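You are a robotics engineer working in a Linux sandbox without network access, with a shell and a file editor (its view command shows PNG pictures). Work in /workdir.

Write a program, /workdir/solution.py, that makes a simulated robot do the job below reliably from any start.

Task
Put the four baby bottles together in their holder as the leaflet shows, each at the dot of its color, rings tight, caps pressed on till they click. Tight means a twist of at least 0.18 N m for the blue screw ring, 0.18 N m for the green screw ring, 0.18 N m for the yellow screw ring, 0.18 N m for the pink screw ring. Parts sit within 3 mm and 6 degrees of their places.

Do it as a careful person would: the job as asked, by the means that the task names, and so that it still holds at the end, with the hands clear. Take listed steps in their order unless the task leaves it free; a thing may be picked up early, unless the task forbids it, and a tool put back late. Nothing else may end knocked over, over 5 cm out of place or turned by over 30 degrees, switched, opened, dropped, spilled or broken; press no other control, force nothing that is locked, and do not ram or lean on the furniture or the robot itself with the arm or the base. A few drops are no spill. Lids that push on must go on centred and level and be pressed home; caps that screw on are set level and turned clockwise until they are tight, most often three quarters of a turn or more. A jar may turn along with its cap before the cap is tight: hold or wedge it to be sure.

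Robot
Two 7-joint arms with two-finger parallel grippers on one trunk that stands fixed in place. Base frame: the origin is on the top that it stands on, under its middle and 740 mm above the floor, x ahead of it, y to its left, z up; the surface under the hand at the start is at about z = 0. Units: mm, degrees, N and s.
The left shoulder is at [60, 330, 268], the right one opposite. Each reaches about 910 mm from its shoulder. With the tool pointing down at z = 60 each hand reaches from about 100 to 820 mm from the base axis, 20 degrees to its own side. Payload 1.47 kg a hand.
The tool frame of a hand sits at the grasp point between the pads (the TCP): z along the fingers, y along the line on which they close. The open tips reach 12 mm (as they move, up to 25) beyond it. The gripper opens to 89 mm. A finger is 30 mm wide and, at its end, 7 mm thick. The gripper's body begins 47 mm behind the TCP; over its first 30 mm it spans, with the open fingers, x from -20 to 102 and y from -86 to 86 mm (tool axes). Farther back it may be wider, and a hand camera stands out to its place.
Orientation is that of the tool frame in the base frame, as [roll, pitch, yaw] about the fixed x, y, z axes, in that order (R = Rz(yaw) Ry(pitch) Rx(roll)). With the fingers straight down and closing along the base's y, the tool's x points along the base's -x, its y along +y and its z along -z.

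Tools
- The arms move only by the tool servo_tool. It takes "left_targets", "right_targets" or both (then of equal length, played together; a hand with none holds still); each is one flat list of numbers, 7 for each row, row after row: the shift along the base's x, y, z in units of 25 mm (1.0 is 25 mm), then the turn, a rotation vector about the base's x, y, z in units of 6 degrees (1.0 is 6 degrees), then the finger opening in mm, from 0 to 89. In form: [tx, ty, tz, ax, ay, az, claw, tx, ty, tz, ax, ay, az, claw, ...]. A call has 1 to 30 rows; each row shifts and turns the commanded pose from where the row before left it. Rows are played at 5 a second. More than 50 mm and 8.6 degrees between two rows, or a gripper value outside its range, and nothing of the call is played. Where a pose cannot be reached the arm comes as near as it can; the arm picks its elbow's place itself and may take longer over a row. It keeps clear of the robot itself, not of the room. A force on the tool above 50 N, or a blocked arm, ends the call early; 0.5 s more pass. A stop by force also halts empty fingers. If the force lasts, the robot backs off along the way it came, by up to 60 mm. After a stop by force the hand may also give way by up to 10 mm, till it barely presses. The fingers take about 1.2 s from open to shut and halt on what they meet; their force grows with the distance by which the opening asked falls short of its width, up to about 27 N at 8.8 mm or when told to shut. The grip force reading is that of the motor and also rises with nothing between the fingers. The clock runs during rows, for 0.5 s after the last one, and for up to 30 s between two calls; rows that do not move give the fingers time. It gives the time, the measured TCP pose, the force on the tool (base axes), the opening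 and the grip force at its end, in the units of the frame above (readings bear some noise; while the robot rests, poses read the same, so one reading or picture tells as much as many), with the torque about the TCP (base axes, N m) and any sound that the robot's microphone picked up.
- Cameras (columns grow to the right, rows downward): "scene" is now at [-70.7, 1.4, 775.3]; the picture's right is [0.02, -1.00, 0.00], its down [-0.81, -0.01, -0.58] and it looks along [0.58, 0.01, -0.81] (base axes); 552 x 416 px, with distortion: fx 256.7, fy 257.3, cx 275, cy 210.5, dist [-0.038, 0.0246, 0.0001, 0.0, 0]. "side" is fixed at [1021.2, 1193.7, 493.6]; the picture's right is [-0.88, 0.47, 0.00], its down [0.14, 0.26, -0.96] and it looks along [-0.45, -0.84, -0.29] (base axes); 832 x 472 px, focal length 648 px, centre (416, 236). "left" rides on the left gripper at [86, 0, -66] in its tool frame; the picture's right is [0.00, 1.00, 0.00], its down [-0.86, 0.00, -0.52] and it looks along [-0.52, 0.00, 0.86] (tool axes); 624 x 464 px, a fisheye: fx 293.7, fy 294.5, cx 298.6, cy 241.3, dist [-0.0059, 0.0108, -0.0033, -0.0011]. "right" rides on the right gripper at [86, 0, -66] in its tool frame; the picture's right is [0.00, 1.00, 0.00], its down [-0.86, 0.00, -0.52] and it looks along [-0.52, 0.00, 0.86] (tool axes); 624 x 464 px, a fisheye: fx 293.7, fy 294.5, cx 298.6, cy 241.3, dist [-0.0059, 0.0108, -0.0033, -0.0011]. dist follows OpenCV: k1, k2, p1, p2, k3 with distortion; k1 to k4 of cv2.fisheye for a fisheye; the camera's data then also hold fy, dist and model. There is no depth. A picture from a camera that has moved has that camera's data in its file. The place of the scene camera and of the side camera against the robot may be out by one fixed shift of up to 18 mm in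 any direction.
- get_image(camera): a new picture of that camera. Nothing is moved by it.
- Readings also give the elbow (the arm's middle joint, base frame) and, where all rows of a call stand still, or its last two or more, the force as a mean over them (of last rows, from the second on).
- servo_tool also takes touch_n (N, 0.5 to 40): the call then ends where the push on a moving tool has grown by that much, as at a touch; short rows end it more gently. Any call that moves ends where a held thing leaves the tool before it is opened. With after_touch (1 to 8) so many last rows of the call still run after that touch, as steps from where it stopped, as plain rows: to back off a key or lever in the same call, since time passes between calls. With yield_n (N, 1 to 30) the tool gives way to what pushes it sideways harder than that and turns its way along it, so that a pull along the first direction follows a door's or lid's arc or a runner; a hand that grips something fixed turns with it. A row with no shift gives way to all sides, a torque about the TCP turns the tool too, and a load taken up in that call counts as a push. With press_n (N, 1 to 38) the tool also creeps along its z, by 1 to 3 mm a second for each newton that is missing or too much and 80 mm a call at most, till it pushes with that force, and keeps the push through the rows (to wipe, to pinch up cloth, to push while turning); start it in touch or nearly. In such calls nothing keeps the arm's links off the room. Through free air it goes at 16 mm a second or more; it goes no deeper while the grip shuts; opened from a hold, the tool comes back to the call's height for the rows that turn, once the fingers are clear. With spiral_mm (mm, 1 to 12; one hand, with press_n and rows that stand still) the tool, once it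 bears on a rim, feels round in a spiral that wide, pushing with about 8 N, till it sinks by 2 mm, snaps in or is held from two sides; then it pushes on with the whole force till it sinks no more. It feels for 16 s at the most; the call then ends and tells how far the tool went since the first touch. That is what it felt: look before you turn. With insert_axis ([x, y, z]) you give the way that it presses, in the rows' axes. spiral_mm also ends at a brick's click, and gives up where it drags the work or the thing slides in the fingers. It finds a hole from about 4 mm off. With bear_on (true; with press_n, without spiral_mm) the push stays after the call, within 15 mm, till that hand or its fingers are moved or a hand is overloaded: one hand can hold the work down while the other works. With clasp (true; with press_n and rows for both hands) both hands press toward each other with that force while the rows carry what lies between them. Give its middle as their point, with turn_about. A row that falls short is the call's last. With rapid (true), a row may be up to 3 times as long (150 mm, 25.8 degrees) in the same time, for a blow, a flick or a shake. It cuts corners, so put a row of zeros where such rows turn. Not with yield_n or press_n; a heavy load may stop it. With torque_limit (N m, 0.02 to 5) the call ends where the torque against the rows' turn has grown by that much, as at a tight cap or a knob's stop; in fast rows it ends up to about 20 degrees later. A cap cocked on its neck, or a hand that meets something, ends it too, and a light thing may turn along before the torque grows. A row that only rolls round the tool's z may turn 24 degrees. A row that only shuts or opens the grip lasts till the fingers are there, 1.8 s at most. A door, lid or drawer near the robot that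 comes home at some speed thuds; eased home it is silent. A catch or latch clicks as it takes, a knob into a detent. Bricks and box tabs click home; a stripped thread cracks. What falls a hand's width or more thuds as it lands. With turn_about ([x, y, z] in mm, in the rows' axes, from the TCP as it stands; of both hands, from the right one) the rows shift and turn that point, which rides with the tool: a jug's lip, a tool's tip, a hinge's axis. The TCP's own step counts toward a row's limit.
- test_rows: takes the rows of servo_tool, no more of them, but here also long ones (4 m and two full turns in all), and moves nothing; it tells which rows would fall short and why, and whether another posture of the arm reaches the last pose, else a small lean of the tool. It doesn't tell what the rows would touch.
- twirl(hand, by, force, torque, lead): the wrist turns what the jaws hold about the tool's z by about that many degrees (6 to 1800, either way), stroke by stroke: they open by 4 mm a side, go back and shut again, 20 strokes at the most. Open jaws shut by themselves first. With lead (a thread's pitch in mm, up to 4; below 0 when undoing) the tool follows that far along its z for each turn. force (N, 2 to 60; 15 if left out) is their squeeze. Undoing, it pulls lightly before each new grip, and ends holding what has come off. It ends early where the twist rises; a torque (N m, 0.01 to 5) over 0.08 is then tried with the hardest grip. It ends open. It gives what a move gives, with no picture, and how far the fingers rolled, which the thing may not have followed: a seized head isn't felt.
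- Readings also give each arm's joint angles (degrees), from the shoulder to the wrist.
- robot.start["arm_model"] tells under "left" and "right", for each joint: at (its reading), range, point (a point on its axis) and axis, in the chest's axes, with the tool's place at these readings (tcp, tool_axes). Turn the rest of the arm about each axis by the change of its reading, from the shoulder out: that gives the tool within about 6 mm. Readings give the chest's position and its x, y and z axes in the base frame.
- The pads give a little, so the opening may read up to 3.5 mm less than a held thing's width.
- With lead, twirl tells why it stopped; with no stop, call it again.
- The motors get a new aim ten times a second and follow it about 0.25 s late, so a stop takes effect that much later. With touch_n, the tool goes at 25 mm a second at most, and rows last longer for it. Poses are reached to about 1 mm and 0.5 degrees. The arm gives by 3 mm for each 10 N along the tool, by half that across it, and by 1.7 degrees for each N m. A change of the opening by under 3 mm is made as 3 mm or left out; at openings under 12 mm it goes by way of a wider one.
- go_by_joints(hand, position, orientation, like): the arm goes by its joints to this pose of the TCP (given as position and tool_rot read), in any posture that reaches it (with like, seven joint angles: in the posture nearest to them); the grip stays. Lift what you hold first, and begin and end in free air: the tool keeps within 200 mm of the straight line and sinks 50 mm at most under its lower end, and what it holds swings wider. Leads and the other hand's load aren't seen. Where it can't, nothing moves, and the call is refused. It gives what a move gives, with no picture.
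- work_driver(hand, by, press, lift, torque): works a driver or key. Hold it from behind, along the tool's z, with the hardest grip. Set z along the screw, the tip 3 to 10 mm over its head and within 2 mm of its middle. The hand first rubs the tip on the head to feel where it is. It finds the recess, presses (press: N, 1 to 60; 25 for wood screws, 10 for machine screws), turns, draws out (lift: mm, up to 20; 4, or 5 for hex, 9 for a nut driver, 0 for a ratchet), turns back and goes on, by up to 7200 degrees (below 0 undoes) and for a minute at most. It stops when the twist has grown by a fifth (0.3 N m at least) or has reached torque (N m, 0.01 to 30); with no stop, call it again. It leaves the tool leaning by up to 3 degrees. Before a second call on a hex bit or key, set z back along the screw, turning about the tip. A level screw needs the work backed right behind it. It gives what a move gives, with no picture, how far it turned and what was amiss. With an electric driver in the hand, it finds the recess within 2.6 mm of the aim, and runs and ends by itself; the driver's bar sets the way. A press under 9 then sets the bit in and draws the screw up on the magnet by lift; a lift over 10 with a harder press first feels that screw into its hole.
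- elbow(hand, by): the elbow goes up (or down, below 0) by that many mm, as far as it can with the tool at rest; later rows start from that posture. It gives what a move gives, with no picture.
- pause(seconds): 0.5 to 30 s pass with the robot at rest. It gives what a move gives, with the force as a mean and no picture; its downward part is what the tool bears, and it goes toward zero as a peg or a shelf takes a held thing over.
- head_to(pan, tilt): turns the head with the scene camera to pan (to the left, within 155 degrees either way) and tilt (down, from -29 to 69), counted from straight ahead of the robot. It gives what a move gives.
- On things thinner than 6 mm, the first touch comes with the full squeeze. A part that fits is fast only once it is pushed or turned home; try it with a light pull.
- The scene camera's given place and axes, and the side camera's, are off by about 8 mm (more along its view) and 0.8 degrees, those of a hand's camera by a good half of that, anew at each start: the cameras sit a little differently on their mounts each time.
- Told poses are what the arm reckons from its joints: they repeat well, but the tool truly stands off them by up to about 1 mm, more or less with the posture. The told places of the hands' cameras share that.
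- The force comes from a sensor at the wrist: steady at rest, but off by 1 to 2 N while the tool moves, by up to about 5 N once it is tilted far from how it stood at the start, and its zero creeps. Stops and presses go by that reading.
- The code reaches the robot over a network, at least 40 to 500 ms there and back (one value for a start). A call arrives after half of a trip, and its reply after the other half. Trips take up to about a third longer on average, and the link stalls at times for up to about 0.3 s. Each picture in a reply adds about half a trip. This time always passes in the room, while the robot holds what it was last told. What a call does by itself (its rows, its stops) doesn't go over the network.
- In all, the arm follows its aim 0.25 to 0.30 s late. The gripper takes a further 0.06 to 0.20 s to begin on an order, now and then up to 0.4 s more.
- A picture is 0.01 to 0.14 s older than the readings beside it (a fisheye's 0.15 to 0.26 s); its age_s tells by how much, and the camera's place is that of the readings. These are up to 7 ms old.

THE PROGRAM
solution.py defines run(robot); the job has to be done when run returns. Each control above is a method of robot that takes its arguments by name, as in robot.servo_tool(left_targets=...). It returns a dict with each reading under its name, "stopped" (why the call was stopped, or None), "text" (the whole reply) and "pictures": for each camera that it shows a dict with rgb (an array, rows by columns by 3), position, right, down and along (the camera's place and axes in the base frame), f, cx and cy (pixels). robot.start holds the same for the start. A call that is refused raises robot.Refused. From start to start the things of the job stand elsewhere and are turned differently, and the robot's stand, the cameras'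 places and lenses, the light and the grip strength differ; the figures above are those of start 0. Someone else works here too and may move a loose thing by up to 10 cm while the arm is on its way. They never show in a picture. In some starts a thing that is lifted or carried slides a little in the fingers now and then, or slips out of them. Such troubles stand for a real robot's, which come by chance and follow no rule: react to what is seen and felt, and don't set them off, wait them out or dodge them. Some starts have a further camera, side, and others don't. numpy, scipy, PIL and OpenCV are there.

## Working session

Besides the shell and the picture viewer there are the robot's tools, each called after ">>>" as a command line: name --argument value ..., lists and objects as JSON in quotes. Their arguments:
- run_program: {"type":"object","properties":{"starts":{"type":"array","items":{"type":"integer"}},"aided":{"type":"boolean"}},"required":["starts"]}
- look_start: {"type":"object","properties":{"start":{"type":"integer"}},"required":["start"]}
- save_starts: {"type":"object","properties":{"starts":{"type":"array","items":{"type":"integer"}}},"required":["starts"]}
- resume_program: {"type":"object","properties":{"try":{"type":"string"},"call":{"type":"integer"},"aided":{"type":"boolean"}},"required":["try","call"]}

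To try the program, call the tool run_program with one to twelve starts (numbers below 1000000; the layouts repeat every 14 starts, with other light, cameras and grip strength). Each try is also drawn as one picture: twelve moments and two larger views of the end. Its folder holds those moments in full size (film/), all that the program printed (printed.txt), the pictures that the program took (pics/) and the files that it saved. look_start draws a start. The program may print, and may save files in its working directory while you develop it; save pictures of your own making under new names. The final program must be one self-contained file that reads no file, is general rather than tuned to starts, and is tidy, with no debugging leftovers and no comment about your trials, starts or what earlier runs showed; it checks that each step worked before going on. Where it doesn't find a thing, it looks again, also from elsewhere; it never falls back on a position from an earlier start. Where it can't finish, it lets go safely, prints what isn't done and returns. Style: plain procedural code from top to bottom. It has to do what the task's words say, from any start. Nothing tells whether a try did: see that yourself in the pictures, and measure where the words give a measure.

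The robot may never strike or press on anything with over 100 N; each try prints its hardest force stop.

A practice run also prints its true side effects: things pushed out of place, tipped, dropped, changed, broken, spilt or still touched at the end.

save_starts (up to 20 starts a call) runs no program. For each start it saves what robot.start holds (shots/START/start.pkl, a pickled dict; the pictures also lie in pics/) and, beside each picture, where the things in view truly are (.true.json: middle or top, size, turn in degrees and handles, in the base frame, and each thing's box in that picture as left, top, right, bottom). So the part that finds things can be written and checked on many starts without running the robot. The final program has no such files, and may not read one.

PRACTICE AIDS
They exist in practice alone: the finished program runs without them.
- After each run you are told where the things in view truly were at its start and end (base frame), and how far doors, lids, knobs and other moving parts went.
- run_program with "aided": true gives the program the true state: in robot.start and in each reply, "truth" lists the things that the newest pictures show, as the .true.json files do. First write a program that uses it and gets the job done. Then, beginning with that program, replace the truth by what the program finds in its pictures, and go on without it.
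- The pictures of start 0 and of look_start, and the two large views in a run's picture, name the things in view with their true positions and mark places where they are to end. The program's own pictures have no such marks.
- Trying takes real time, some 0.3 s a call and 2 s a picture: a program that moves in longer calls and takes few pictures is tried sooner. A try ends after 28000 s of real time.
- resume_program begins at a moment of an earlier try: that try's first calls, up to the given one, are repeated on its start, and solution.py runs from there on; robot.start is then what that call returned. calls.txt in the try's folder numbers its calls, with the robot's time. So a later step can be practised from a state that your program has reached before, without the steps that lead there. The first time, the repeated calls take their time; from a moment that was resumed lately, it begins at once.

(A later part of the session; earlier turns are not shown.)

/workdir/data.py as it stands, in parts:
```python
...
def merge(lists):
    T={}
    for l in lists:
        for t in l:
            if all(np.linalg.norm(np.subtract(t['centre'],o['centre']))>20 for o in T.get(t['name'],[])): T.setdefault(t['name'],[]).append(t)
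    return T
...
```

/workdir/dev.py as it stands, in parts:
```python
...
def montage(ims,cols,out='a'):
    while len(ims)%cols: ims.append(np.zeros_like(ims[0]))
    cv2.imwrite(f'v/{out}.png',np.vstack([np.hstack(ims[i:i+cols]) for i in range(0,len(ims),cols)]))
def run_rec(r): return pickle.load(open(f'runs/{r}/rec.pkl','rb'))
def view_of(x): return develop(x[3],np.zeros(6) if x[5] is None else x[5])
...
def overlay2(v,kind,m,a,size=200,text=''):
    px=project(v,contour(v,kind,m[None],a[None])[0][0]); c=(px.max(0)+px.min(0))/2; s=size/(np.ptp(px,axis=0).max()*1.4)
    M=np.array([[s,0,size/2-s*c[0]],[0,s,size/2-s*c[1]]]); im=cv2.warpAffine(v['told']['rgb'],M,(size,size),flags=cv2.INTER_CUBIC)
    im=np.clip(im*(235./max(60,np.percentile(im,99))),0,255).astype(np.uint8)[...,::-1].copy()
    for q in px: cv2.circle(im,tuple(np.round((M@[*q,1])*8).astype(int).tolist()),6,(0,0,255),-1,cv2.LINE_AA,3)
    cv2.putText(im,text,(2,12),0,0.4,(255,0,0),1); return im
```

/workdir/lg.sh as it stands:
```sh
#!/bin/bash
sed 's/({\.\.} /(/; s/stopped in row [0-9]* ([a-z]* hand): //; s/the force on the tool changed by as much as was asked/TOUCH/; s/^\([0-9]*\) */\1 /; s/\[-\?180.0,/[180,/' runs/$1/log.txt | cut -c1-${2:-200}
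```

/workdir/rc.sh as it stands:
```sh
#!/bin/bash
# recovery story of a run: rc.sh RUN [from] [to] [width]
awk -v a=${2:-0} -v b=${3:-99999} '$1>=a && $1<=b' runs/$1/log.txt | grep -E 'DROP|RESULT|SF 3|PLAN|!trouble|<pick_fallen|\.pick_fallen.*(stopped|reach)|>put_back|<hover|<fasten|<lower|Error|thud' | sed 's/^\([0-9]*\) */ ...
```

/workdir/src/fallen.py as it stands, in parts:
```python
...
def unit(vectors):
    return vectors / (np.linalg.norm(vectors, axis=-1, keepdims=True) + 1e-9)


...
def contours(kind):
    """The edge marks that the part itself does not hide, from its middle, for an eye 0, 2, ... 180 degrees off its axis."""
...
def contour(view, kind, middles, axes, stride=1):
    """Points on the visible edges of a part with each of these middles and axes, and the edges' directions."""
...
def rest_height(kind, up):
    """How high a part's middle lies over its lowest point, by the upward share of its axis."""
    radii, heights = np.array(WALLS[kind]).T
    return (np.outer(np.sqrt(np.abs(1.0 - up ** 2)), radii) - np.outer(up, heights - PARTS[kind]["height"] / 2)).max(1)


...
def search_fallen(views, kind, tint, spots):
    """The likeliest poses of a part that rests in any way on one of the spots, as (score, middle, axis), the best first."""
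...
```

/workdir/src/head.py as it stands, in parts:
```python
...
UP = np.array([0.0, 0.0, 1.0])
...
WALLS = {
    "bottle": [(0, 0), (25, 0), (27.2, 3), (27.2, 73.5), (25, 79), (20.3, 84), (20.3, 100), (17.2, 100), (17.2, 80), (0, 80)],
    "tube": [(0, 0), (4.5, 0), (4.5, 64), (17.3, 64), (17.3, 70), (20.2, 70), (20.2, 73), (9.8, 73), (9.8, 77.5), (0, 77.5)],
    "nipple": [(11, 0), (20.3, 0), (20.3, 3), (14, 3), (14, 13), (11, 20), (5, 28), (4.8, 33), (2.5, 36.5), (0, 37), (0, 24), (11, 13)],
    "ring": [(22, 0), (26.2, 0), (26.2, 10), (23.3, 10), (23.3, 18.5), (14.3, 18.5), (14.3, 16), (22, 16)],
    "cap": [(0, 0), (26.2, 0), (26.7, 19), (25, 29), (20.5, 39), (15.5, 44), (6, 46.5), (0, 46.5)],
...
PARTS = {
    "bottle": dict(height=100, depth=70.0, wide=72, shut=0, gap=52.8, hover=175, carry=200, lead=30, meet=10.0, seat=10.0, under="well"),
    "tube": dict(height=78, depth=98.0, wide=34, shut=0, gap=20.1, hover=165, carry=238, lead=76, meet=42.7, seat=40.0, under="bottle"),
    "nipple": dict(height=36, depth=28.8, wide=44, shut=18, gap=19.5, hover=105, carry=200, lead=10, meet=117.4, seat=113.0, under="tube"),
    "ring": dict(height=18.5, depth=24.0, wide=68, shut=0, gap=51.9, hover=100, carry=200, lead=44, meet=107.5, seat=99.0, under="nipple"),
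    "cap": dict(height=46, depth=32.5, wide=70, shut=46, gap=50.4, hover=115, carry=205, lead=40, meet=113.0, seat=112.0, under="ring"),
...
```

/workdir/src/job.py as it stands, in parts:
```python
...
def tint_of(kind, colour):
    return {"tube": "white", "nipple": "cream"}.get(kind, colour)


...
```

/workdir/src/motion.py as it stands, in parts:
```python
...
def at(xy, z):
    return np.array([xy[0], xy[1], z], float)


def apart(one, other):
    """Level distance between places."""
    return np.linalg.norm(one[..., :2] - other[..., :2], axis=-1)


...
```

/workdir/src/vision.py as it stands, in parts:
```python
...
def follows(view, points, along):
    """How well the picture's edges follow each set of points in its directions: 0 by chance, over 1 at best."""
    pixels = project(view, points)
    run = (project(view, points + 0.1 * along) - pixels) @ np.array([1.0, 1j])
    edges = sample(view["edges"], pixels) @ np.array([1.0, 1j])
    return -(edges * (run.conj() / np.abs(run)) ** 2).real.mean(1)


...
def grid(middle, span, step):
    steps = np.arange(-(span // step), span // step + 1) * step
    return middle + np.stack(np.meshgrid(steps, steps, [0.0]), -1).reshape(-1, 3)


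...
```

```bash
cd /workdir; ./lg.sh 035_start162 170 | awk '$1>=129 && $1<=184' | grep -v -E 'look|TRUE' | head -24; ./lg.sh 035_start162 170 | awk '$1>=604 && $1<=620 || $1>=741 && $1<=759' | grep -v TRUE; ./lg.sh 035_start166 250 | awk '$1>=1195 && $1<=1240' | grep -v -E 'look|SF'; for s in 162 164; do grep -h -A1 '>put_back' runs/035_start$s/log.txt >/dev/null; grep -h 'TRUE pick_fallen' runs/035_start$s/log.txt | cut -c1-120 | awk 'NR%2==0' | head -8; done; tail -5 runs/035_start164/log.txt | cut -c1-200
```

```text
129 SF 3 bottle 1.03 [496.2,-231.5,36.2] t89 0.73 [495.7,-231.6,30.7] t93 true (([497.0,-231.0,37.0] 89)) cpu3
129 <find_fallen ([496.2,-231.5,36.2] [0.4,-0.9,0.0])
129 >pick_fallen (right bottle [496.2,-231.5,36.2] [0.4,-0.9,0.0])
129 PLAN [499.4,-238.8,36.3] z [-1.8,4.5,-8.7] x [3.4,-8.0,-4.9] needed 60.00 clear 2.38
140 .pick_fallen [507.1,-257.1,219.8] [-179.7,29.2,-66.7] F [0.3,0.5,1.3] Mz 0.03 g 66.80 0.00  
146 .sink [507.4,-256.7,111.2] [-179.1,29.6,-66.8] F [0.3,0.3,1.8] Mz 0.03 g 66.80 0.00 TOUCH 
147 .pick_fallen [507.4,-256.9,112.1] [-179.4,29.1,-66.9] F [0.2,0.7,1.4] Mz 0.04 g 66.80 0.10  
149 .fingers [507.5,-256.9,112.1] [-179.4,29.1,-66.9] F [0.1,0.7,1.3] Mz 0.03 g 66.80 0.00  
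150 .pick_fallen [514.8,-275.5,146.8] [-179.8,29.3,-66.8] F [0.1,0.7,1.2] Mz 0.03 g 66.80 0.10  
150 !pick_fallen the fingers did not get round the fallen bottle
150 !recover the fingers did not get round the fallen bottle
150 !trouble the fingers did not get round the fallen bottle
152 >recover (bottle pink 40.00)
152 >find_fallen (bottle pink)
162 SF 3 bottle 1.02 [496.3,-230.8,35.7] t90 0.71 [495.8,-231.0,32.7] t89 true (([497.0,-231.0,37.0] 89)) cpu2
162 <find_fallen ([496.3,-230.8,35.7] [0.4,-0.9,0.0])
162 >pick_fallen (right bottle [496.3,-230.8,35.7] [0.4,-0.9,0.0])
162 PLAN [499.3,-238.2,35.7] z [-0.0,-0.0,-10.0] x [3.8,-9.3,-0.0] needed 90.00 clear 5.06
172 .pick_fallen [499.1,-238.5,220.7] [180,0.2,-67.9] F [-0.2,0.1,0.3] Mz 0.00 g 66.80 0.00  
179 .sink [499.2,-238.2,109.8] [180,-0.3,-67.9] F [-1.0,-0.2,1.8] Mz -0.01 g 66.40 0.00 TOUCH 
180 .pick_fallen [499.2,-238.2,109.9] [179.9,-0.3,-67.9] F [-0.4,-0.1,0.7] Mz -0.01 g 66.80 0.20  
181 .fingers [499.3,-238.2,109.9] [179.9,-0.3,-67.9] F [-0.4,0.1,0.5] Mz 0.00 g 66.80 0.00  
183 .pick_fallen [498.4,-238.5,150.7] [180,0.2,-67.4] F [-0.3,0.2,0.2] Mz 0.00 g 66.80 0.10  
183 !pick_fallen the fingers did not get round the fallen bottle
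605 look 60 right [522.6,-32.5,104.7] q [38.0,23.0,-6.0,108.0,3.0,49.0,31.0]
605 <fit_heights (nipple [547.0,-30.0,10.0]) (([547.0,-30.0,10.0] 0.94) ([543.0,-31.8,0.0] 1.74))
609 look 61 right [547.4,-29.9,81.6] q [37.0,29.0,-6.0,103.0,4.0,48.0,30.0]
609 <fit (nipple [547.0,-30.0,10.0] 3.00) ([548.4,-32.0,10.0] 0.76)
609 <fit (nipple [543.0,-31.8,0.0] 3.00) ([543.4,-31.8,0.0] 1.49)
609 <hover [543.4,-31.8,0.0]
609 >pick (right nipple [543.4,-31.8,0.0])
613 .sink [542.7,-32.2,28.7] [180,0.4,-0.2] F [-0.1,0.3,0.6] Mz 0.00 g 44.30 0.10  
616 .fingers [542.9,-32.3,29.2] [180,0.4,-0.2] F [-0.2,0.4,0.8] Mz 0.00 g 16.00 18.80  
618 .fingers [542.8,-32.3,29.1] [180,0.4,-0.2] F [-0.1,0.4,0.6] Mz 0.00 g 44.30 0.00  
618 !pick the fingers did not close on the nipple
618 !recover the fingers did not close on the nipple
618 !trouble the fingers did not close on the nipple
741 look 76 left [343.0,-4.2,199.9] q [26.0,-4.0,24.0,126.0,2.0,58.0,66.0]
741 SF 3 ring 1.66 [366.2,3.6,13.2] t1 1.08 [367.5,3.3,25.7] t169 true (([366.0,5.0,9.0] 0)) cpu2
741 <find_fallen ([366.2,3.6,13.2] [0.0,-0.0,1.0])
741 >hover (left ring blue [366.2,3.6,10.0] 0.00)
751 look 77 left [385.9,8.2,99.7] q [27.0,9.0,18.0,129.0,-4.0,42.0,-119.0]
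751 <fit_heights (ring [360.9,2.4,10.0]) (([360.9,2.4,10.0] 1.06) ([366.9,4.1,0.0] 1.57))
755 look 78 left [361.1,2.4,60.4] q [32.0,12.0,15.0,134.0,-6.0,35.0,-115.0]
755 <fit (ring [360.9,2.4,10.0] 3.00) ([356.9,0.2,10.0] 0.68)
755 <fit (ring [366.9,4.1,0.0] 3.00) ([366.5,4.3,0.0] 1.56)
755 <hover [366.5,4.3,0.0]
755 >pick (left ring [366.5,4.3,0.0])
758 .sink [366.4,3.6,29.0] [-179.7,-0.1,-167.1] F [-0.4,1.0,1.5] Mz 0.01 g 67.60 0.30 TOUCH 
758 !pick the fingers did not get round the ring
758 !recover the fingers did not get round the ring
758 !trouble the fingers did not get round the ring
1196 .sink [446.2,-66.4,68.5] [177.8,19.5,-26.1] F [0.6,-0.2,-0.4] Mz -0.03 g 49.90 0.00  
1200 .pick_fallen [434.5,-62.6,33.4] [178.0,19.8,-26.5] F [1.0,-0.3,0.2] Mz 0.00 g 49.90 0.00 TOUCH 
1201 .pick_fallen [434.5,-62.8,34.3] [178.2,19.8,-26.5] F [0.3,0.1,-0.4] Mz 0.00 g 49.90 0.20  
1202 .fingers [435.6,-62.0,35.2] [178.4,19.6,-26.4] F [2.0,1.9,1.6] Mz -0.03 g 30.40 1.70  
1204 .fingers [434.4,-63.4,34.1] [178.4,19.6,-26.4] F [0.2,0.1,-0.3] Mz -0.01 g 49.60 0.10  
1205 .pick_fallen [447.8,-68.2,71.9] [178.5,19.6,-26.5] F [0.5,0.1,-0.7] Mz 0.01 g 49.60 0.00  
1205 !pick_fallen the fingers did not get round the fallen nipple
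1205 !recover the fingers did not get round the fallen nipple
1205 !trouble the fingers did not get round the fallen nipple
1208 >recover (nipple blue 0.00)
1208 >find_fallen (nipple blue)
1216 <find_fallen ([428.7,-55.7,24.7] [0.4,0.0,0.9])
1216 >pick_fallen (right nipple [428.7,-55.7,24.7] [0.4,0.0,0.9])
1216 PLAN [425.1,-55.7,29.4] z [0.4,-0.1,-10.0] x [10.0,0.2,0.4] needed 25.00 clear 4.10
1223 .pick_fallen [424.2,-54.0,219.1] [179.2,-2.1,1.2] F [0.1,-0.1,0.2] Mz -0.02 g 49.60 0.00  
1231 .sink [424.1,-54.4,69.6] [179.2,-2.1,1.2] F [-0.1,-0.1,0.2] Mz -0.01 g 49.60 0.10  
1234 .pick_fallen [425.0,-55.3,33.3] [179.3,-2.0,1.2] F [-0.3,-0.4,0.8] Mz 0.00 g 49.60 0.10 TOUCH 
1235 .pick_fallen [425.0,-55.4,34.3] [179.2,-2.1,1.2] F [0.0,-0.4,-0.1] Mz -0.01 g 49.60 0.10  
1237 .fingers [426.7,-55.4,37.0] [179.3,-2.3,1.1] F [0.7,-1.0,4.8] Mz -0.02 g 31.60 4.40  
1238 !pick_fallen the nipple slipped out
1238 !recover the nipple slipped out
1238 !trouble the nipple slipped out
1240 >recover (nipple blue 0.00)
1240 >find_fallen (nipple blue)
908    TRUE pick_fallen blue bottle cap [20.8,-0.9,17.3] tilt 176 exp [4.3,0.0,-3.7]
1045    TRUE pick_fallen blue bottle cap [2.6,0.5,4.7] tilt 180 exp [9.4,0.0,-25.0]
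1180    TRUE pick_fallen blue bottle cap [2.2,0.3,4.6] tilt 180 exp [9.1,0.0,-25.7]
249     TRUE pick_fallen pink baby bottle [-6.8,0.1,6.5] tilt 90 exp [-7.6,0.0,4.5]
748    TRUE pick_fallen blue screw ring [1.2,-0.0,23.5] tilt 180 exp [2.0,0.0,10.6]
876    TRUE pick_fallen blue screw ring [-1.7,-0.4,2.5] tilt 90 exp [-2.6,0.0,1.5]
966   .put_back [413.8,315.1,115.6] [-176.4,-1.9,0.3] F [-0.2,0.5,0.0] Mz -0.02 g 65.50 0.10  right hand out of reach, approached as far as the arm can: row 1 (row 1: the arm is stretched; short by 13
966   look 95 right [413.8,315.1,115.6] q [61.0,74.0,-0.0,18.0,1.0,83.0,61.0]
966  RESULT ring None
966  >mount (cap blue)
966  mounts [1.8,-6.2,-4.2,0.4,-0.2,-0.1] [-2.1,-2.2,-2.4,-0.5,-0.3,-0.3]
```

```bash
cd /workdir; for s in 165 161; do echo == $s; ./rc.sh 035_start$s 0 99999 115 | grep -v -E 'on purpose|fasten False|<hover|>put_back|<lower|SF 3 [a-z]* 0\.[0-6]|not found' | head -64; done
```

```text
== 165
72 DROP bottle blue [387,-252,200]
83 SF 3 bottle 1.03 [449,-310,36] t94 0.78 [450,-310,31] t85 true (([449,-310,37] 90))
83 PLAN [456,-318,38] z [-3,4,-8] x [5,-6,-5] needed 60.00 clear 4.28
102 !trouble MISS bottle
112 SF 3 bottle 1.14 [449,-310,35] t89 0.73 [448,-309,36] t88 true (([449,-310,37] 90))
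112 PLAN [454,-316,35] z [-1,1,-9] x [6,-7,-1] needed 80.00 clear 3.86
132 .pick_fallen [454,-317,37] [-179,9,-49] F [0,0,1] g 66.30 0.10 TOUCH 
137 <pick_fallen 19.84
166 SF 3 bottle 1.08 [500,-105,51] t1 0.39 [473,-100,30] t90 true (([501,-105,50] 0))
197 <fasten True
197 RESULT bottle blue None
223 DROP bottle pink [427,-121,200]
271 SF 3 bottle 1.12 [538,-144,26] t90 0.73 [538,-144,28] t91 true (([539,-145,27] 90))
271 PLAN [546,-145,26] z [-5,0,-8] x [8,-1,-5] needed 60.00 clear 1.99
295 <pick_fallen 0.00
325 SF 3 bottle 0.93 [499,-111,52] t0 0.35 [476,-134,29] t92 true (([500,-112,50] 0))
430 !trouble the bottle met something 16 mm over its place
445 <fasten True
445 RESULT bottle pink None
466 DROP tube blue [483,-326,237]
478 SF 3 tube 1.26 [540,-330,54] t5 0.61 [549,-300,15] t82 true (([544,-329,52] 0))
527 <fasten True
527 RESULT tube blue None
547 DROP tube pink [507,-303,237]
560 SF 3 tube 0.85 [505,-281,18] t85 0.73 [551,-300,13] t77 true (([506,-282,17] 85))
583 SF 3 tube 0.73 [342,91,18] t81 0.61 [301,176,24] t95 true ()
607 SF 3 tube 1.35 [558,-493,53] t3 0.45 [510,-494,27] t95 true (([558,-496,52] 0))
626 !trouble the tube slipped out
637 SF 3 tube 0.81 [400,27,77] t4 0.64 [398,-53,38] t19 true ()
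659 !trouble the left hand did not get to [228. 165. 200.]: the arm was blocked (upper arm on something outside); t
678 SF 3 tube 0.74 [552,-300,14] t76 0.71 [506,-282,19] t89 true (([553,-301,12] 77))
764 SF 3 tube 0.72 [388,-61,47] t4 0.60 [383,-135,41] t10 true ()
809 SF 3 tube 0.71 [401,25,77] t6 0.63 [454,48,18] t67 true ()
843 !trouble the right hand did not get to [127. 271. 200.]: out of reach
869 PLAN [399,25,138] z [-0,-0,-10] x [-4,-8,0] needed 5.00 clear 4.39
888 !trouble MISS tube
897 SF 3 tube 1.00 [400,33,77] t11 0.58 [392,-50,38] t7 true ()
926 SF 3 tube 0.78 [505,-282,18] t87 0.72 [552,-299,14] t75 true (([506,-282,17] 85))
971 SF 3 tube 0.71 [505,-281,18] t87 0.64 [472,-303,14] t81 true (([506,-282,17] 85))
1000 SF 3 tube 0.75 [395,-143,40] t23 0.73 [461,-145,12] t77 true ()
1014 SF 3 tube 0.73 [461,-144,13] t75 0.65 [397,-134,48] t18 true (([462,-145,12] 77))
1040 SF 3 tube 0.71 [387,-62,46] t1 0.61 [388,-140,39] t7 true ()
1050 !trouble the right hand did not get to [ 221. -101.  200.]: the arm was blocked (upper arm on something outsid
1077 SF 3 tube 1.01 [394,31,76] t12 0.62 [389,-51,39] t13 true ()
1087 PLAN [399,24,139] z [-0,0,-10] x [6,-7,-0] needed 10.00 clear 4.53
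1104 !trouble MISS tube
1114 SF 3 tube 0.98 [396,24,77] t6 0.61 [394,-48,41] t22 true ()
1160 SF 3 tube 0.76 [506,-281,17] t85 0.72 [552,-300,13] t76 true (([506,-282,17] 85))
1225 SF 3 tube 0.71 [404,-57,37] t19 0.64 [402,-139,46] t15 true ()
1294 !trouble the right hand did not get to [117. 274. 200.]: out of reach
1336 SF 3 tube 0.82 [506,-282,18] t85 0.77 [552,-300,13] t76 true (([506,-282,17] 85))
1358 PLAN [399,27,138] z [-0,-0,-10] x [7,7,-0] needed 5.00 clear 3.72
1377 !trouble MISS tube
1390 SF 3 tube 0.92 [402,33,76] t13 0.64 [386,-52,47] t3 true ()
1437 SF 3 tube 0.80 [505,-281,16] t84 0.59 [541,-282,18] t81 true (([506,-282,17] 85))
1446 !trouble the right hand did not get to [ 220. -159.  200.]: the arm was blocked (upper arm on something outsid
1480 SF 3 tube 0.79 [506,-282,18] t87 0.78 [552,-300,12] t76 true (([506,-282,17] 85))
1508 SF 3 tube 0.71 [461,-145,12] t77 0.70 [396,-134,40] t24 true (([462,-145,12] 77))
1526 SF 3 tube 0.81 [399,29,77] t2 0.55 [456,52,20] t76 true ()
1555 SF 3 tube 0.70 [389,-58,46] t8 0.65 [461,-144,15] t76 true ()
1604 !trouble the right hand did not get to [102. 280. 200.]: out of reach
1629 PLAN [397,26,139] z [0,-0,-10] x [3,9,-0] needed -15.00 clear 4.06
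1648 !trouble MISS tube
1662 SF 3 tube 1.07 [397,30,77] t6 0.59 [391,-44,39] t20 true ()
== 161
90 DROP bottle blue [418,-130,199]
102 SF 3 bottle 1.17 [413,-136,68] t13 0.62 [415,-123,32] t89 true (([413,-136,68] 12))
102 PLAN [412,-137,76] z [-0,-0,-10] x [4,8,-0] needed -15.00 clear 21.48
124 <pick_fallen 0.00
158 SF 3 bottle 1.15 [516,8,50] t0 0.43 [494,19,36] t90 true (([517,8,50] 0))
191 <fasten True
191 RESULT bottle blue None
219 DROP bottle pink [416,-78,200]
222 .swing [361,121,200] [179,0,5] F [-0,-0,-0] g 65.10 0.10  heard: thud
233 SF 3 bottle true ()
342 SF 3 bottle true ()
438 SF 3 bottle true ()
535 SF 3 bottle true ()
645 SF 3 bottle true ()
741 SF 3 bottle true ()
837 SF 3 bottle true ()
949 SF 3 bottle true ()
1072 DROP tube blue [482,-187,238]
1157 SF 3 tube 1.67 [549,-413,52] t1 1.57 [547,-357,52] t2 true (([549,-413,52] 0))
1184 !trouble the tube slipped out
1207 <fasten True
1207 RESULT tube blue None
1235 DROP nipple blue [464,9,200]
1247 SF 3 nipple 1.44 [466,-6,26] t29 0.95 [454,-11,25] t18 true (([467,-7,25] 28))
1254 PLAN [462,-6,28] z [0,-0,-10] x [10,0,0] needed 30.00 clear 2.42
1272 .pick_fallen [462,-5,33] [178,-0,2] F [0,0,0] g 50.00 0.40 TOUCH 
1277 <pick_fallen 0.00
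1315 SF 3 nipple 1.68 [514,12,18] t0 0.76 [510,16,14] t136 true (([515,12,18] 0))
1350 RESULT nipple None
1371 DROP ring blue [442,162,200]
1382 SF 3 ring 1.63 [443,168,22] t4 1.00 [442,167,18] t157 true (([444,168,19] 0))
1382 PLAN [442,167,38] z [0,0,-10] x [9,-2,0] needed 5.00 clear 2.21
1400 .pick_fallen [442,167,53] [-177,-1,-13] F [0,0,0] g 66.40 0.20 TOUCH 
1404 !trouble MISS ring
1417 SF 3 ring 1.64 [442,168,22] t3 1.02 [442,167,17] t159 true (([444,168,19] 0))
1417 PLAN [443,167,38] z [-0,0,-10] x [9,3,-0] needed 0.00 clear 2.04
1434 .pick_fallen [443,166,44] [-176,2,17] F [0,-0,-0] g 66.40 0.10 TOUCH 
1441 !trouble MISS ring
1454 SF 3 ring 1.62 [442,169,21] t4 1.01 [442,167,18] t158 true (([443,168,19] 0))
1454 PLAN [442,169,37] z [-0,-0,-10] x [-0,-10,0] needed 5.00 clear 3.43
1479 <pick_fallen 0.00
1508 SF 3 ring 1.76 [514,10,12] t2 1.16 [515,8,26] t164 true (([515,10,9] 0))
1545 RESULT ring None
1566 DROP cap blue [400,47,204]
1578 SF 3 cap 1.15 [394,44,42] t22 1.03 [401,40,29] t162 true (([395,42,44] 19))
1578 PLAN [396,43,37] z [0,-0,-10] x [8,-4,0] needed -20.00 clear 3.54
1596 .pick_fallen [396,43,50] [179,-2,-29] F [0,-0,-0] g 65.10 0.20 TOUCH 
1600 !trouble MISS cap
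1613 SF 3 cap 1.15 [403,34,26] t166 1.15 [398,49,25] t148 true (([401,40,33] 0))
1613 PLAN [404,34,33] z [-3,3,-8] x [4,-7,-5] needed 135.00 clear 2.66
1634 .pick_fallen [406,33,37] [174,32,-56] F [0,0,0] g 65.10 0.80 TOUCH 
1640 !trouble MISS cap
1653 SF 3 cap 1.20 [394,47,25] t142 1.11 [398,34,29] t161 true (([401,40,33] 0))
1653 PLAN [394,47,34] z [4,-3,-8] x [6,-5,5] needed -110.00 clear 2.25
1672 .pick_fallen [387,54,48] [179,-32,-39] F [-0,-0,0] g 65.10 0.30 TOUCH 
1676 !trouble MISS cap
1678 RESULT cap gave up
```

```bash
cd /workdir; ./lg.sh 035_start166 260 | awk '$1>=150 && $1<=212' | grep -E 'look|swing|change|trouble' | cut -c1-230; grep -h -E '\.fingers' runs/035*/log.txt -A1 | grep -B1 -E 'TRUE pick_fallen rubber' | grep fingers | sed 's/.* g /g /' | head; cat runs/03[03]*/log.txt | grep -A4 '>pick (.* nipple' | grep '\.fingers' | sed 's/.* g //' | awk '{printf "%s/%s ", $1,$2}'; cat > /tmp/ds.py <<'E'
from dev import *
def triples(pattern='035*'):
    out=[]
    for r in sorted(glob.glob('runs/'+pattern)):
        R=run_rec(os.path.basename(r)); i=0; seen=set()
        while i<len(R)-2:
            if all(x[0] and x[0][-1]=='inspect' for x in R[i:i+3]) and np.ptp([x[4][0][:2]+25*x[4][1][:2,0] for x in R[i:i+3]],axis=0).max()<8:
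                p=R[i][4][0]+25*R[i][4][1][:,0]; key=(R[i][1],*np.round(p[:2]/12).tolist())
                if key not in seen: out.append((os.path.basename(r),i,R[i][1],p,R[i:i+3])); seen.add(key)
                i+=3
            else: i+=1
    return out
if __name__=='__main__':
    T=triples(); pickle.dump(T,open('/tmp/triples.pkl','wb')); import collections; print(collections.Counter(t[2][0] for t in T))
E
./py /tmp/ds.py; cat > /tmp/a.py <<'E'
from dev import *
T=pickle.load(open('/tmp/triples.pkl','rb')); ims=[]; done=[]
for r,i,(kind,c),p,X in T:
    if kind!='tube': continue
    ts=[t for t in merge([x[9] for x in X]).get('vent tube',[]) if t['tilt']>30 and apart(np.array(t['centre']),p)<30 and (r,t['centre']) not in done]
    if not ts or len(ims)>=12: continue
    done.append((r,ts[0]['centre'])); vs=[view_of(x) for x in X]; s,m,a=search_fallen(vs,'tube','white',grid(at(ts[0]['centre'],5.),8.,2.5))[0]
    print(r,i,s,m,ts[0]['centre'],ts[0]['tilt'],np.degrees(np.arccos(a[2])))
    ims+=[overlay2(v,'tube',m,a,300) for v in vs]
montage(ims,3)
E
./py /tmp/a.py
```

```text
151 look 26 right [312.9,101.8,200.2] q [33.0,8.0,28.0,112.0,-4.0,60.0,55.0]
154 look 27 right [394.8,-195.1,200.1] q [14.0,-20.0,7.0,141.0,3.0,58.0,66.0]
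157 look 28 right [388.3,-221.9,200.3] q [22.0,-22.0,-4.0,144.0,-2.0,59.0,2.0]
161 look 29 right [408.7,-238.1,200.8] q [31.0,-20.0,-15.0,141.0,-6.0,59.0,-64.0]
169 look 30 left [456.0,274.3,319.9] q [5.0,-15.0,3.0,118.0,1.0,78.0,7.0]
173 look 31 left [467.7,331.7,200.1] q [8.0,-10.0,-8.0,133.0,-2.0,57.0,-66.0]
177 look 32 left [452.1,309.7,199.9] q [4.0,-13.0,-1.0,135.0,-0.0,58.0,-0.0]
180 look 33 left [465.3,287.1,200.4] q [-1.0,-10.0,7.0,133.0,1.0,57.0,67.0]
186 look 34 left [383.8,403.5,200.7] q [6.0,-27.0,-18.0,146.0,-9.0,60.0,-61.0]
190 look 35 left [373.9,379.1,199.2] q [-5.0,-28.0,-4.0,148.0,-2.0,60.0,2.0]
193 look 36 left [390.8,359.7,200.4] q [-16.0,-26.0,10.0,146.0,5.0,60.0,65.0]
200 look 37 right [434.9,-396.2,320.0] q [10.0,-20.0,-17.0,121.0,-6.0,78.0,-5.0]
204 look 38 right [292.8,-201.2,199.9] q [15.0,-42.0,12.0,156.0,9.0,65.0,62.0]
208 look 39 right [288.6,-227.1,200.5] q [28.0,-45.0,-4.0,158.0,-3.0,67.0,3.0]
210 .swing [294.0,-233.3,200.1] [179.8,0.3,36.4] F [0.3,0.4,0.1] Mz 0.00 g 87.70 0.10 the arm was blocked (forearm on something outside) the right forearm leant on something, up to 46 N
210 !trouble the right hand did not get to [ 311. -242.  200.]: the arm was blocked (forearm on something outside); the commanded pose is now the measured one
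g 31.30 3.10  
g 39.70 20.80  
g 39.20 24.20  
g 39.30 23.50  
20.00/2.90 19.70/3.20 20.00/3.50 19.70/3.20 19.60/3.20 19.10/3.70 19.10/3.40 18.50/5.40 19.60/3.50 20.00/3.80 18.90/4.60 22.90/1.90 43.70/0.00 19.60/3.70 20.00/4.70 20.00/4.20 19.60/4.50 20.30/3.90 20.00/4.40 18.00/4.70 19.20/3.50 19.20/3.60 19.60/3.10 20.00/4.40 19.60/5.20 20.00/4.40 19.60/4.70 19.70/4.30 20.00/3.60 20.50/0.10 20.00/3.30 19.40/4.00 19.80/3.00 19.80/3.50 19.80/3.60 19.50/3.50 19.50/2.20 17.20/1.90 18.00/5.10 19.00/3.40 19.00/3.20 19.70/3.50 22.00/2.70 19.20/2.90 19.60/3.20 18.40/4.20 20.10/3.90 20.10/3.70 19.80/4.30 20.10/4.70 18.00/6.40 18.40/5.00 19.60/3.50 19.20/3.30 19.60/3.70 19.60/3.70 19.20/4.00 20.00/4.90 20.00/4.70 19.60/4.70 15.60/18.20 44.00/0.00 20.00/4.50 20.20/3.60 19.40/4.10 20.20/2.80 19.40/3.40 20.10/3.40 16.80/10.70 18.40/5.50 19.60/4.40 20.40/2.80 20.00/3.80 19.60/4.80 20.00/4.00 19.60/4.20 19.60/3.80 19.60/3.10 19.60/3.50 19.30/1.50 Counter({'tube': 48, 'bottle': 47, 'ring': 31, 'cap': 23, 'nipple': 16})
035_start165 79 0.8573658023574099 [ 505.29 -281.88   18.01] [506.0, -282.0, 17.0] 85 84.98183308867803
035_start165 110 0.7500495879854148 [ 461.31 -145.35   12.01] [462.0, -145.0, 12.0] 77 77.16159808014402
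035_start165 196 0.7718517256184018 [ 552.33 -300.9    13.51] [553.0, -301.0, 12.0] 77 74.82045623117212
```

View /workdir/v/a.png

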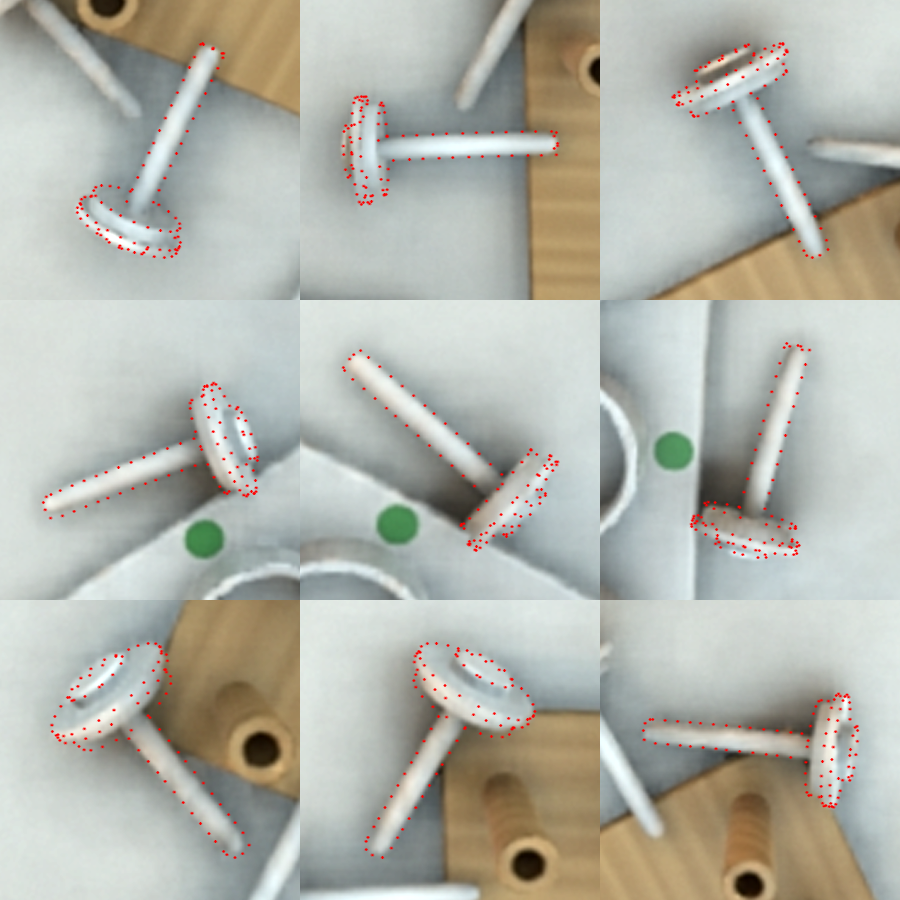

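```bash
cd /workdir; cat > /tmp/a.py <<'E'
from dev import *
T=pickle.load(open('/tmp/triples.pkl','rb')); C={k:[] for k in PARTS}; done=set()
for r,i,(kind,c),p,X in T:
    for n,ts in merge([x[9] for x in X]).items():
        for t in ts:
            key=(r,kind,t['tilt']//5,*np.round(np.array(t['centre'])/5).tolist())
            if kind in n and 'holder' not in n and (kind!='bottle' or 'baby' in n) and (kind in('tube','nipple') or c in n) and apart(np.array(t['centre']),p)<45 and key not in done and len(C[kind])<9 and (t['tilt']>20 or sum(x[3]['tilt']<=20 for x in C[kind])<2):
                done.add(key); vs=[view_of(x) for x in X]; h=rest_height(kind,np.cos(np.radians(t['tilt'])))[0]
                F=[f for f in search_fallen(vs,kind,tint_of(kind,c),grid(np.array(t['centre'])-h*UP,5.,2.5)) if abs(np.degrees(np.arccos(f[2][2]))-t['tilt'])<15]
                if F: C[kind].append(([{k:v[k] for k in('told','eye','axes','edges')} for v in vs],F[0][1],F[0][2],t))
def quick(vs,kind,m,a):
    N=np.vstack([np.zeros(5),np.eye(5),-np.eye(5)])
    for step in (1,1,1,.5,.5,.5,.3,.3):
        M=m+step*N[:,:3]; A=unit(a+step/30*N[:,3:]@np.linalg.svd([a])[2][1:]); s=np.mean([follows(v,*contour(v,kind,M,A)) for v in vs],0); m,a=M[s.argmax()],A[s.argmax()]
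    return s.max(),m,a
def total(kind):
    contours.cache_clear(); F=[quick(vs,kind,m,a) for vs,m,a,t in C[kind]]
    return np.mean([f[0] for f in F]),np.mean([f[1][2]-x[3]['centre'][2] for f,x in zip(F,C[kind])])
G={'tube':[([1,2],0),([3,4],0),([2,3],1),([5,6],0),([4,5],1),([6,7],1),([7,8],0),([8,9],1)],
   'ring':[([1,2],0),([3,4],0),([5,6],0),([0,7],0),([2,3],1),([4,5],1),([6,7],1)],
   'nipple':[([0,11],0),([1,2],0),([2,3],1),([3,4],0),([5],0),([6,7],0)],
   'cap':[([1],0),([2],0),([3],0),([4],0),([5],0),([6,7],1)],
   'bottle':[([2,3],0),([3],1),([4],0),([5],1),([5,6],0),([7,8],0)]}
for kind,gs in G.items():
    W=np.array(WALLS[kind],float); WALLS[kind]=W.copy(); best=total(kind); print(kind,len(C[kind]),'before',np.round(best,2))
    for idx,col in gs:
        for d in (.5,-.5):
            for _ in range(4):
                V=W.copy(); V[idx,col]+=d; WALLS[kind]=V; s=total(kind)
                if s[0]<best[0]+.004: break
                W,best=V,s
    print('  after',np.round(best,2),[tuple(x) for x in W.round(1).tolist()],flush=True)
E
time timeout 570 ./py /tmp/a.py
```

```text
tube 5 before [1.11 0.87]
  after [1.21 1.25] [(0.0, 0.0), (3.5, 0.0), (3.5, 65.0), (17.3, 65.0), (17.3, 70.0), (20.2, 70.0), (20.2, 73.0), (9.3, 73.0), (9.3, 77.0), (0.0, 77.0)]
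ring 6 before [1.27 1.47]
  after [1.4  1.92] [(20.5, 0.0), (26.2, 0.0), (26.2, 11.0), (23.3, 11.0), (23.3, 17.5), (14.8, 17.5), (14.8, 16.0), (20.5, 16.0)]
nipple 6 before [1.44 0.45]
  after [1.47 0.45] [(11.0, 0.0), (20.3, 0.0), (20.3, 3.0), (14.0, 3.0), (14.0, 13.0), (11.0, 20.0), (5.5, 28.0), (5.3, 33.0), (2.5, 36.5), (0.0, 37.0), (0.0, 24.0), (11.0, 13.0)]
cap 7 before [1.37 1.72]
  after [1.38 1.72] [(0.0, 0.0), (26.2, 0.0), (26.2, 19.0), (25.0, 29.0), (20.5, 39.0), (15.5, 44.0), (6.0, 46.5), (0.0, 46.5)]
bottle 7 before [ 1.1  -0.66]
  after [ 1.1  -0.66] [(0.0, 0.0), (25.0, 0.0), (27.2, 3.0), (27.2, 73.5), (25.0, 79.0), (20.3, 84.0), (20.3, 100.0), (17.2, 100.0), (17.2, 80.0), (0.0, 80.0)]
real	1m23.279s
user	1m24.384s
sys	0m1.303s
```

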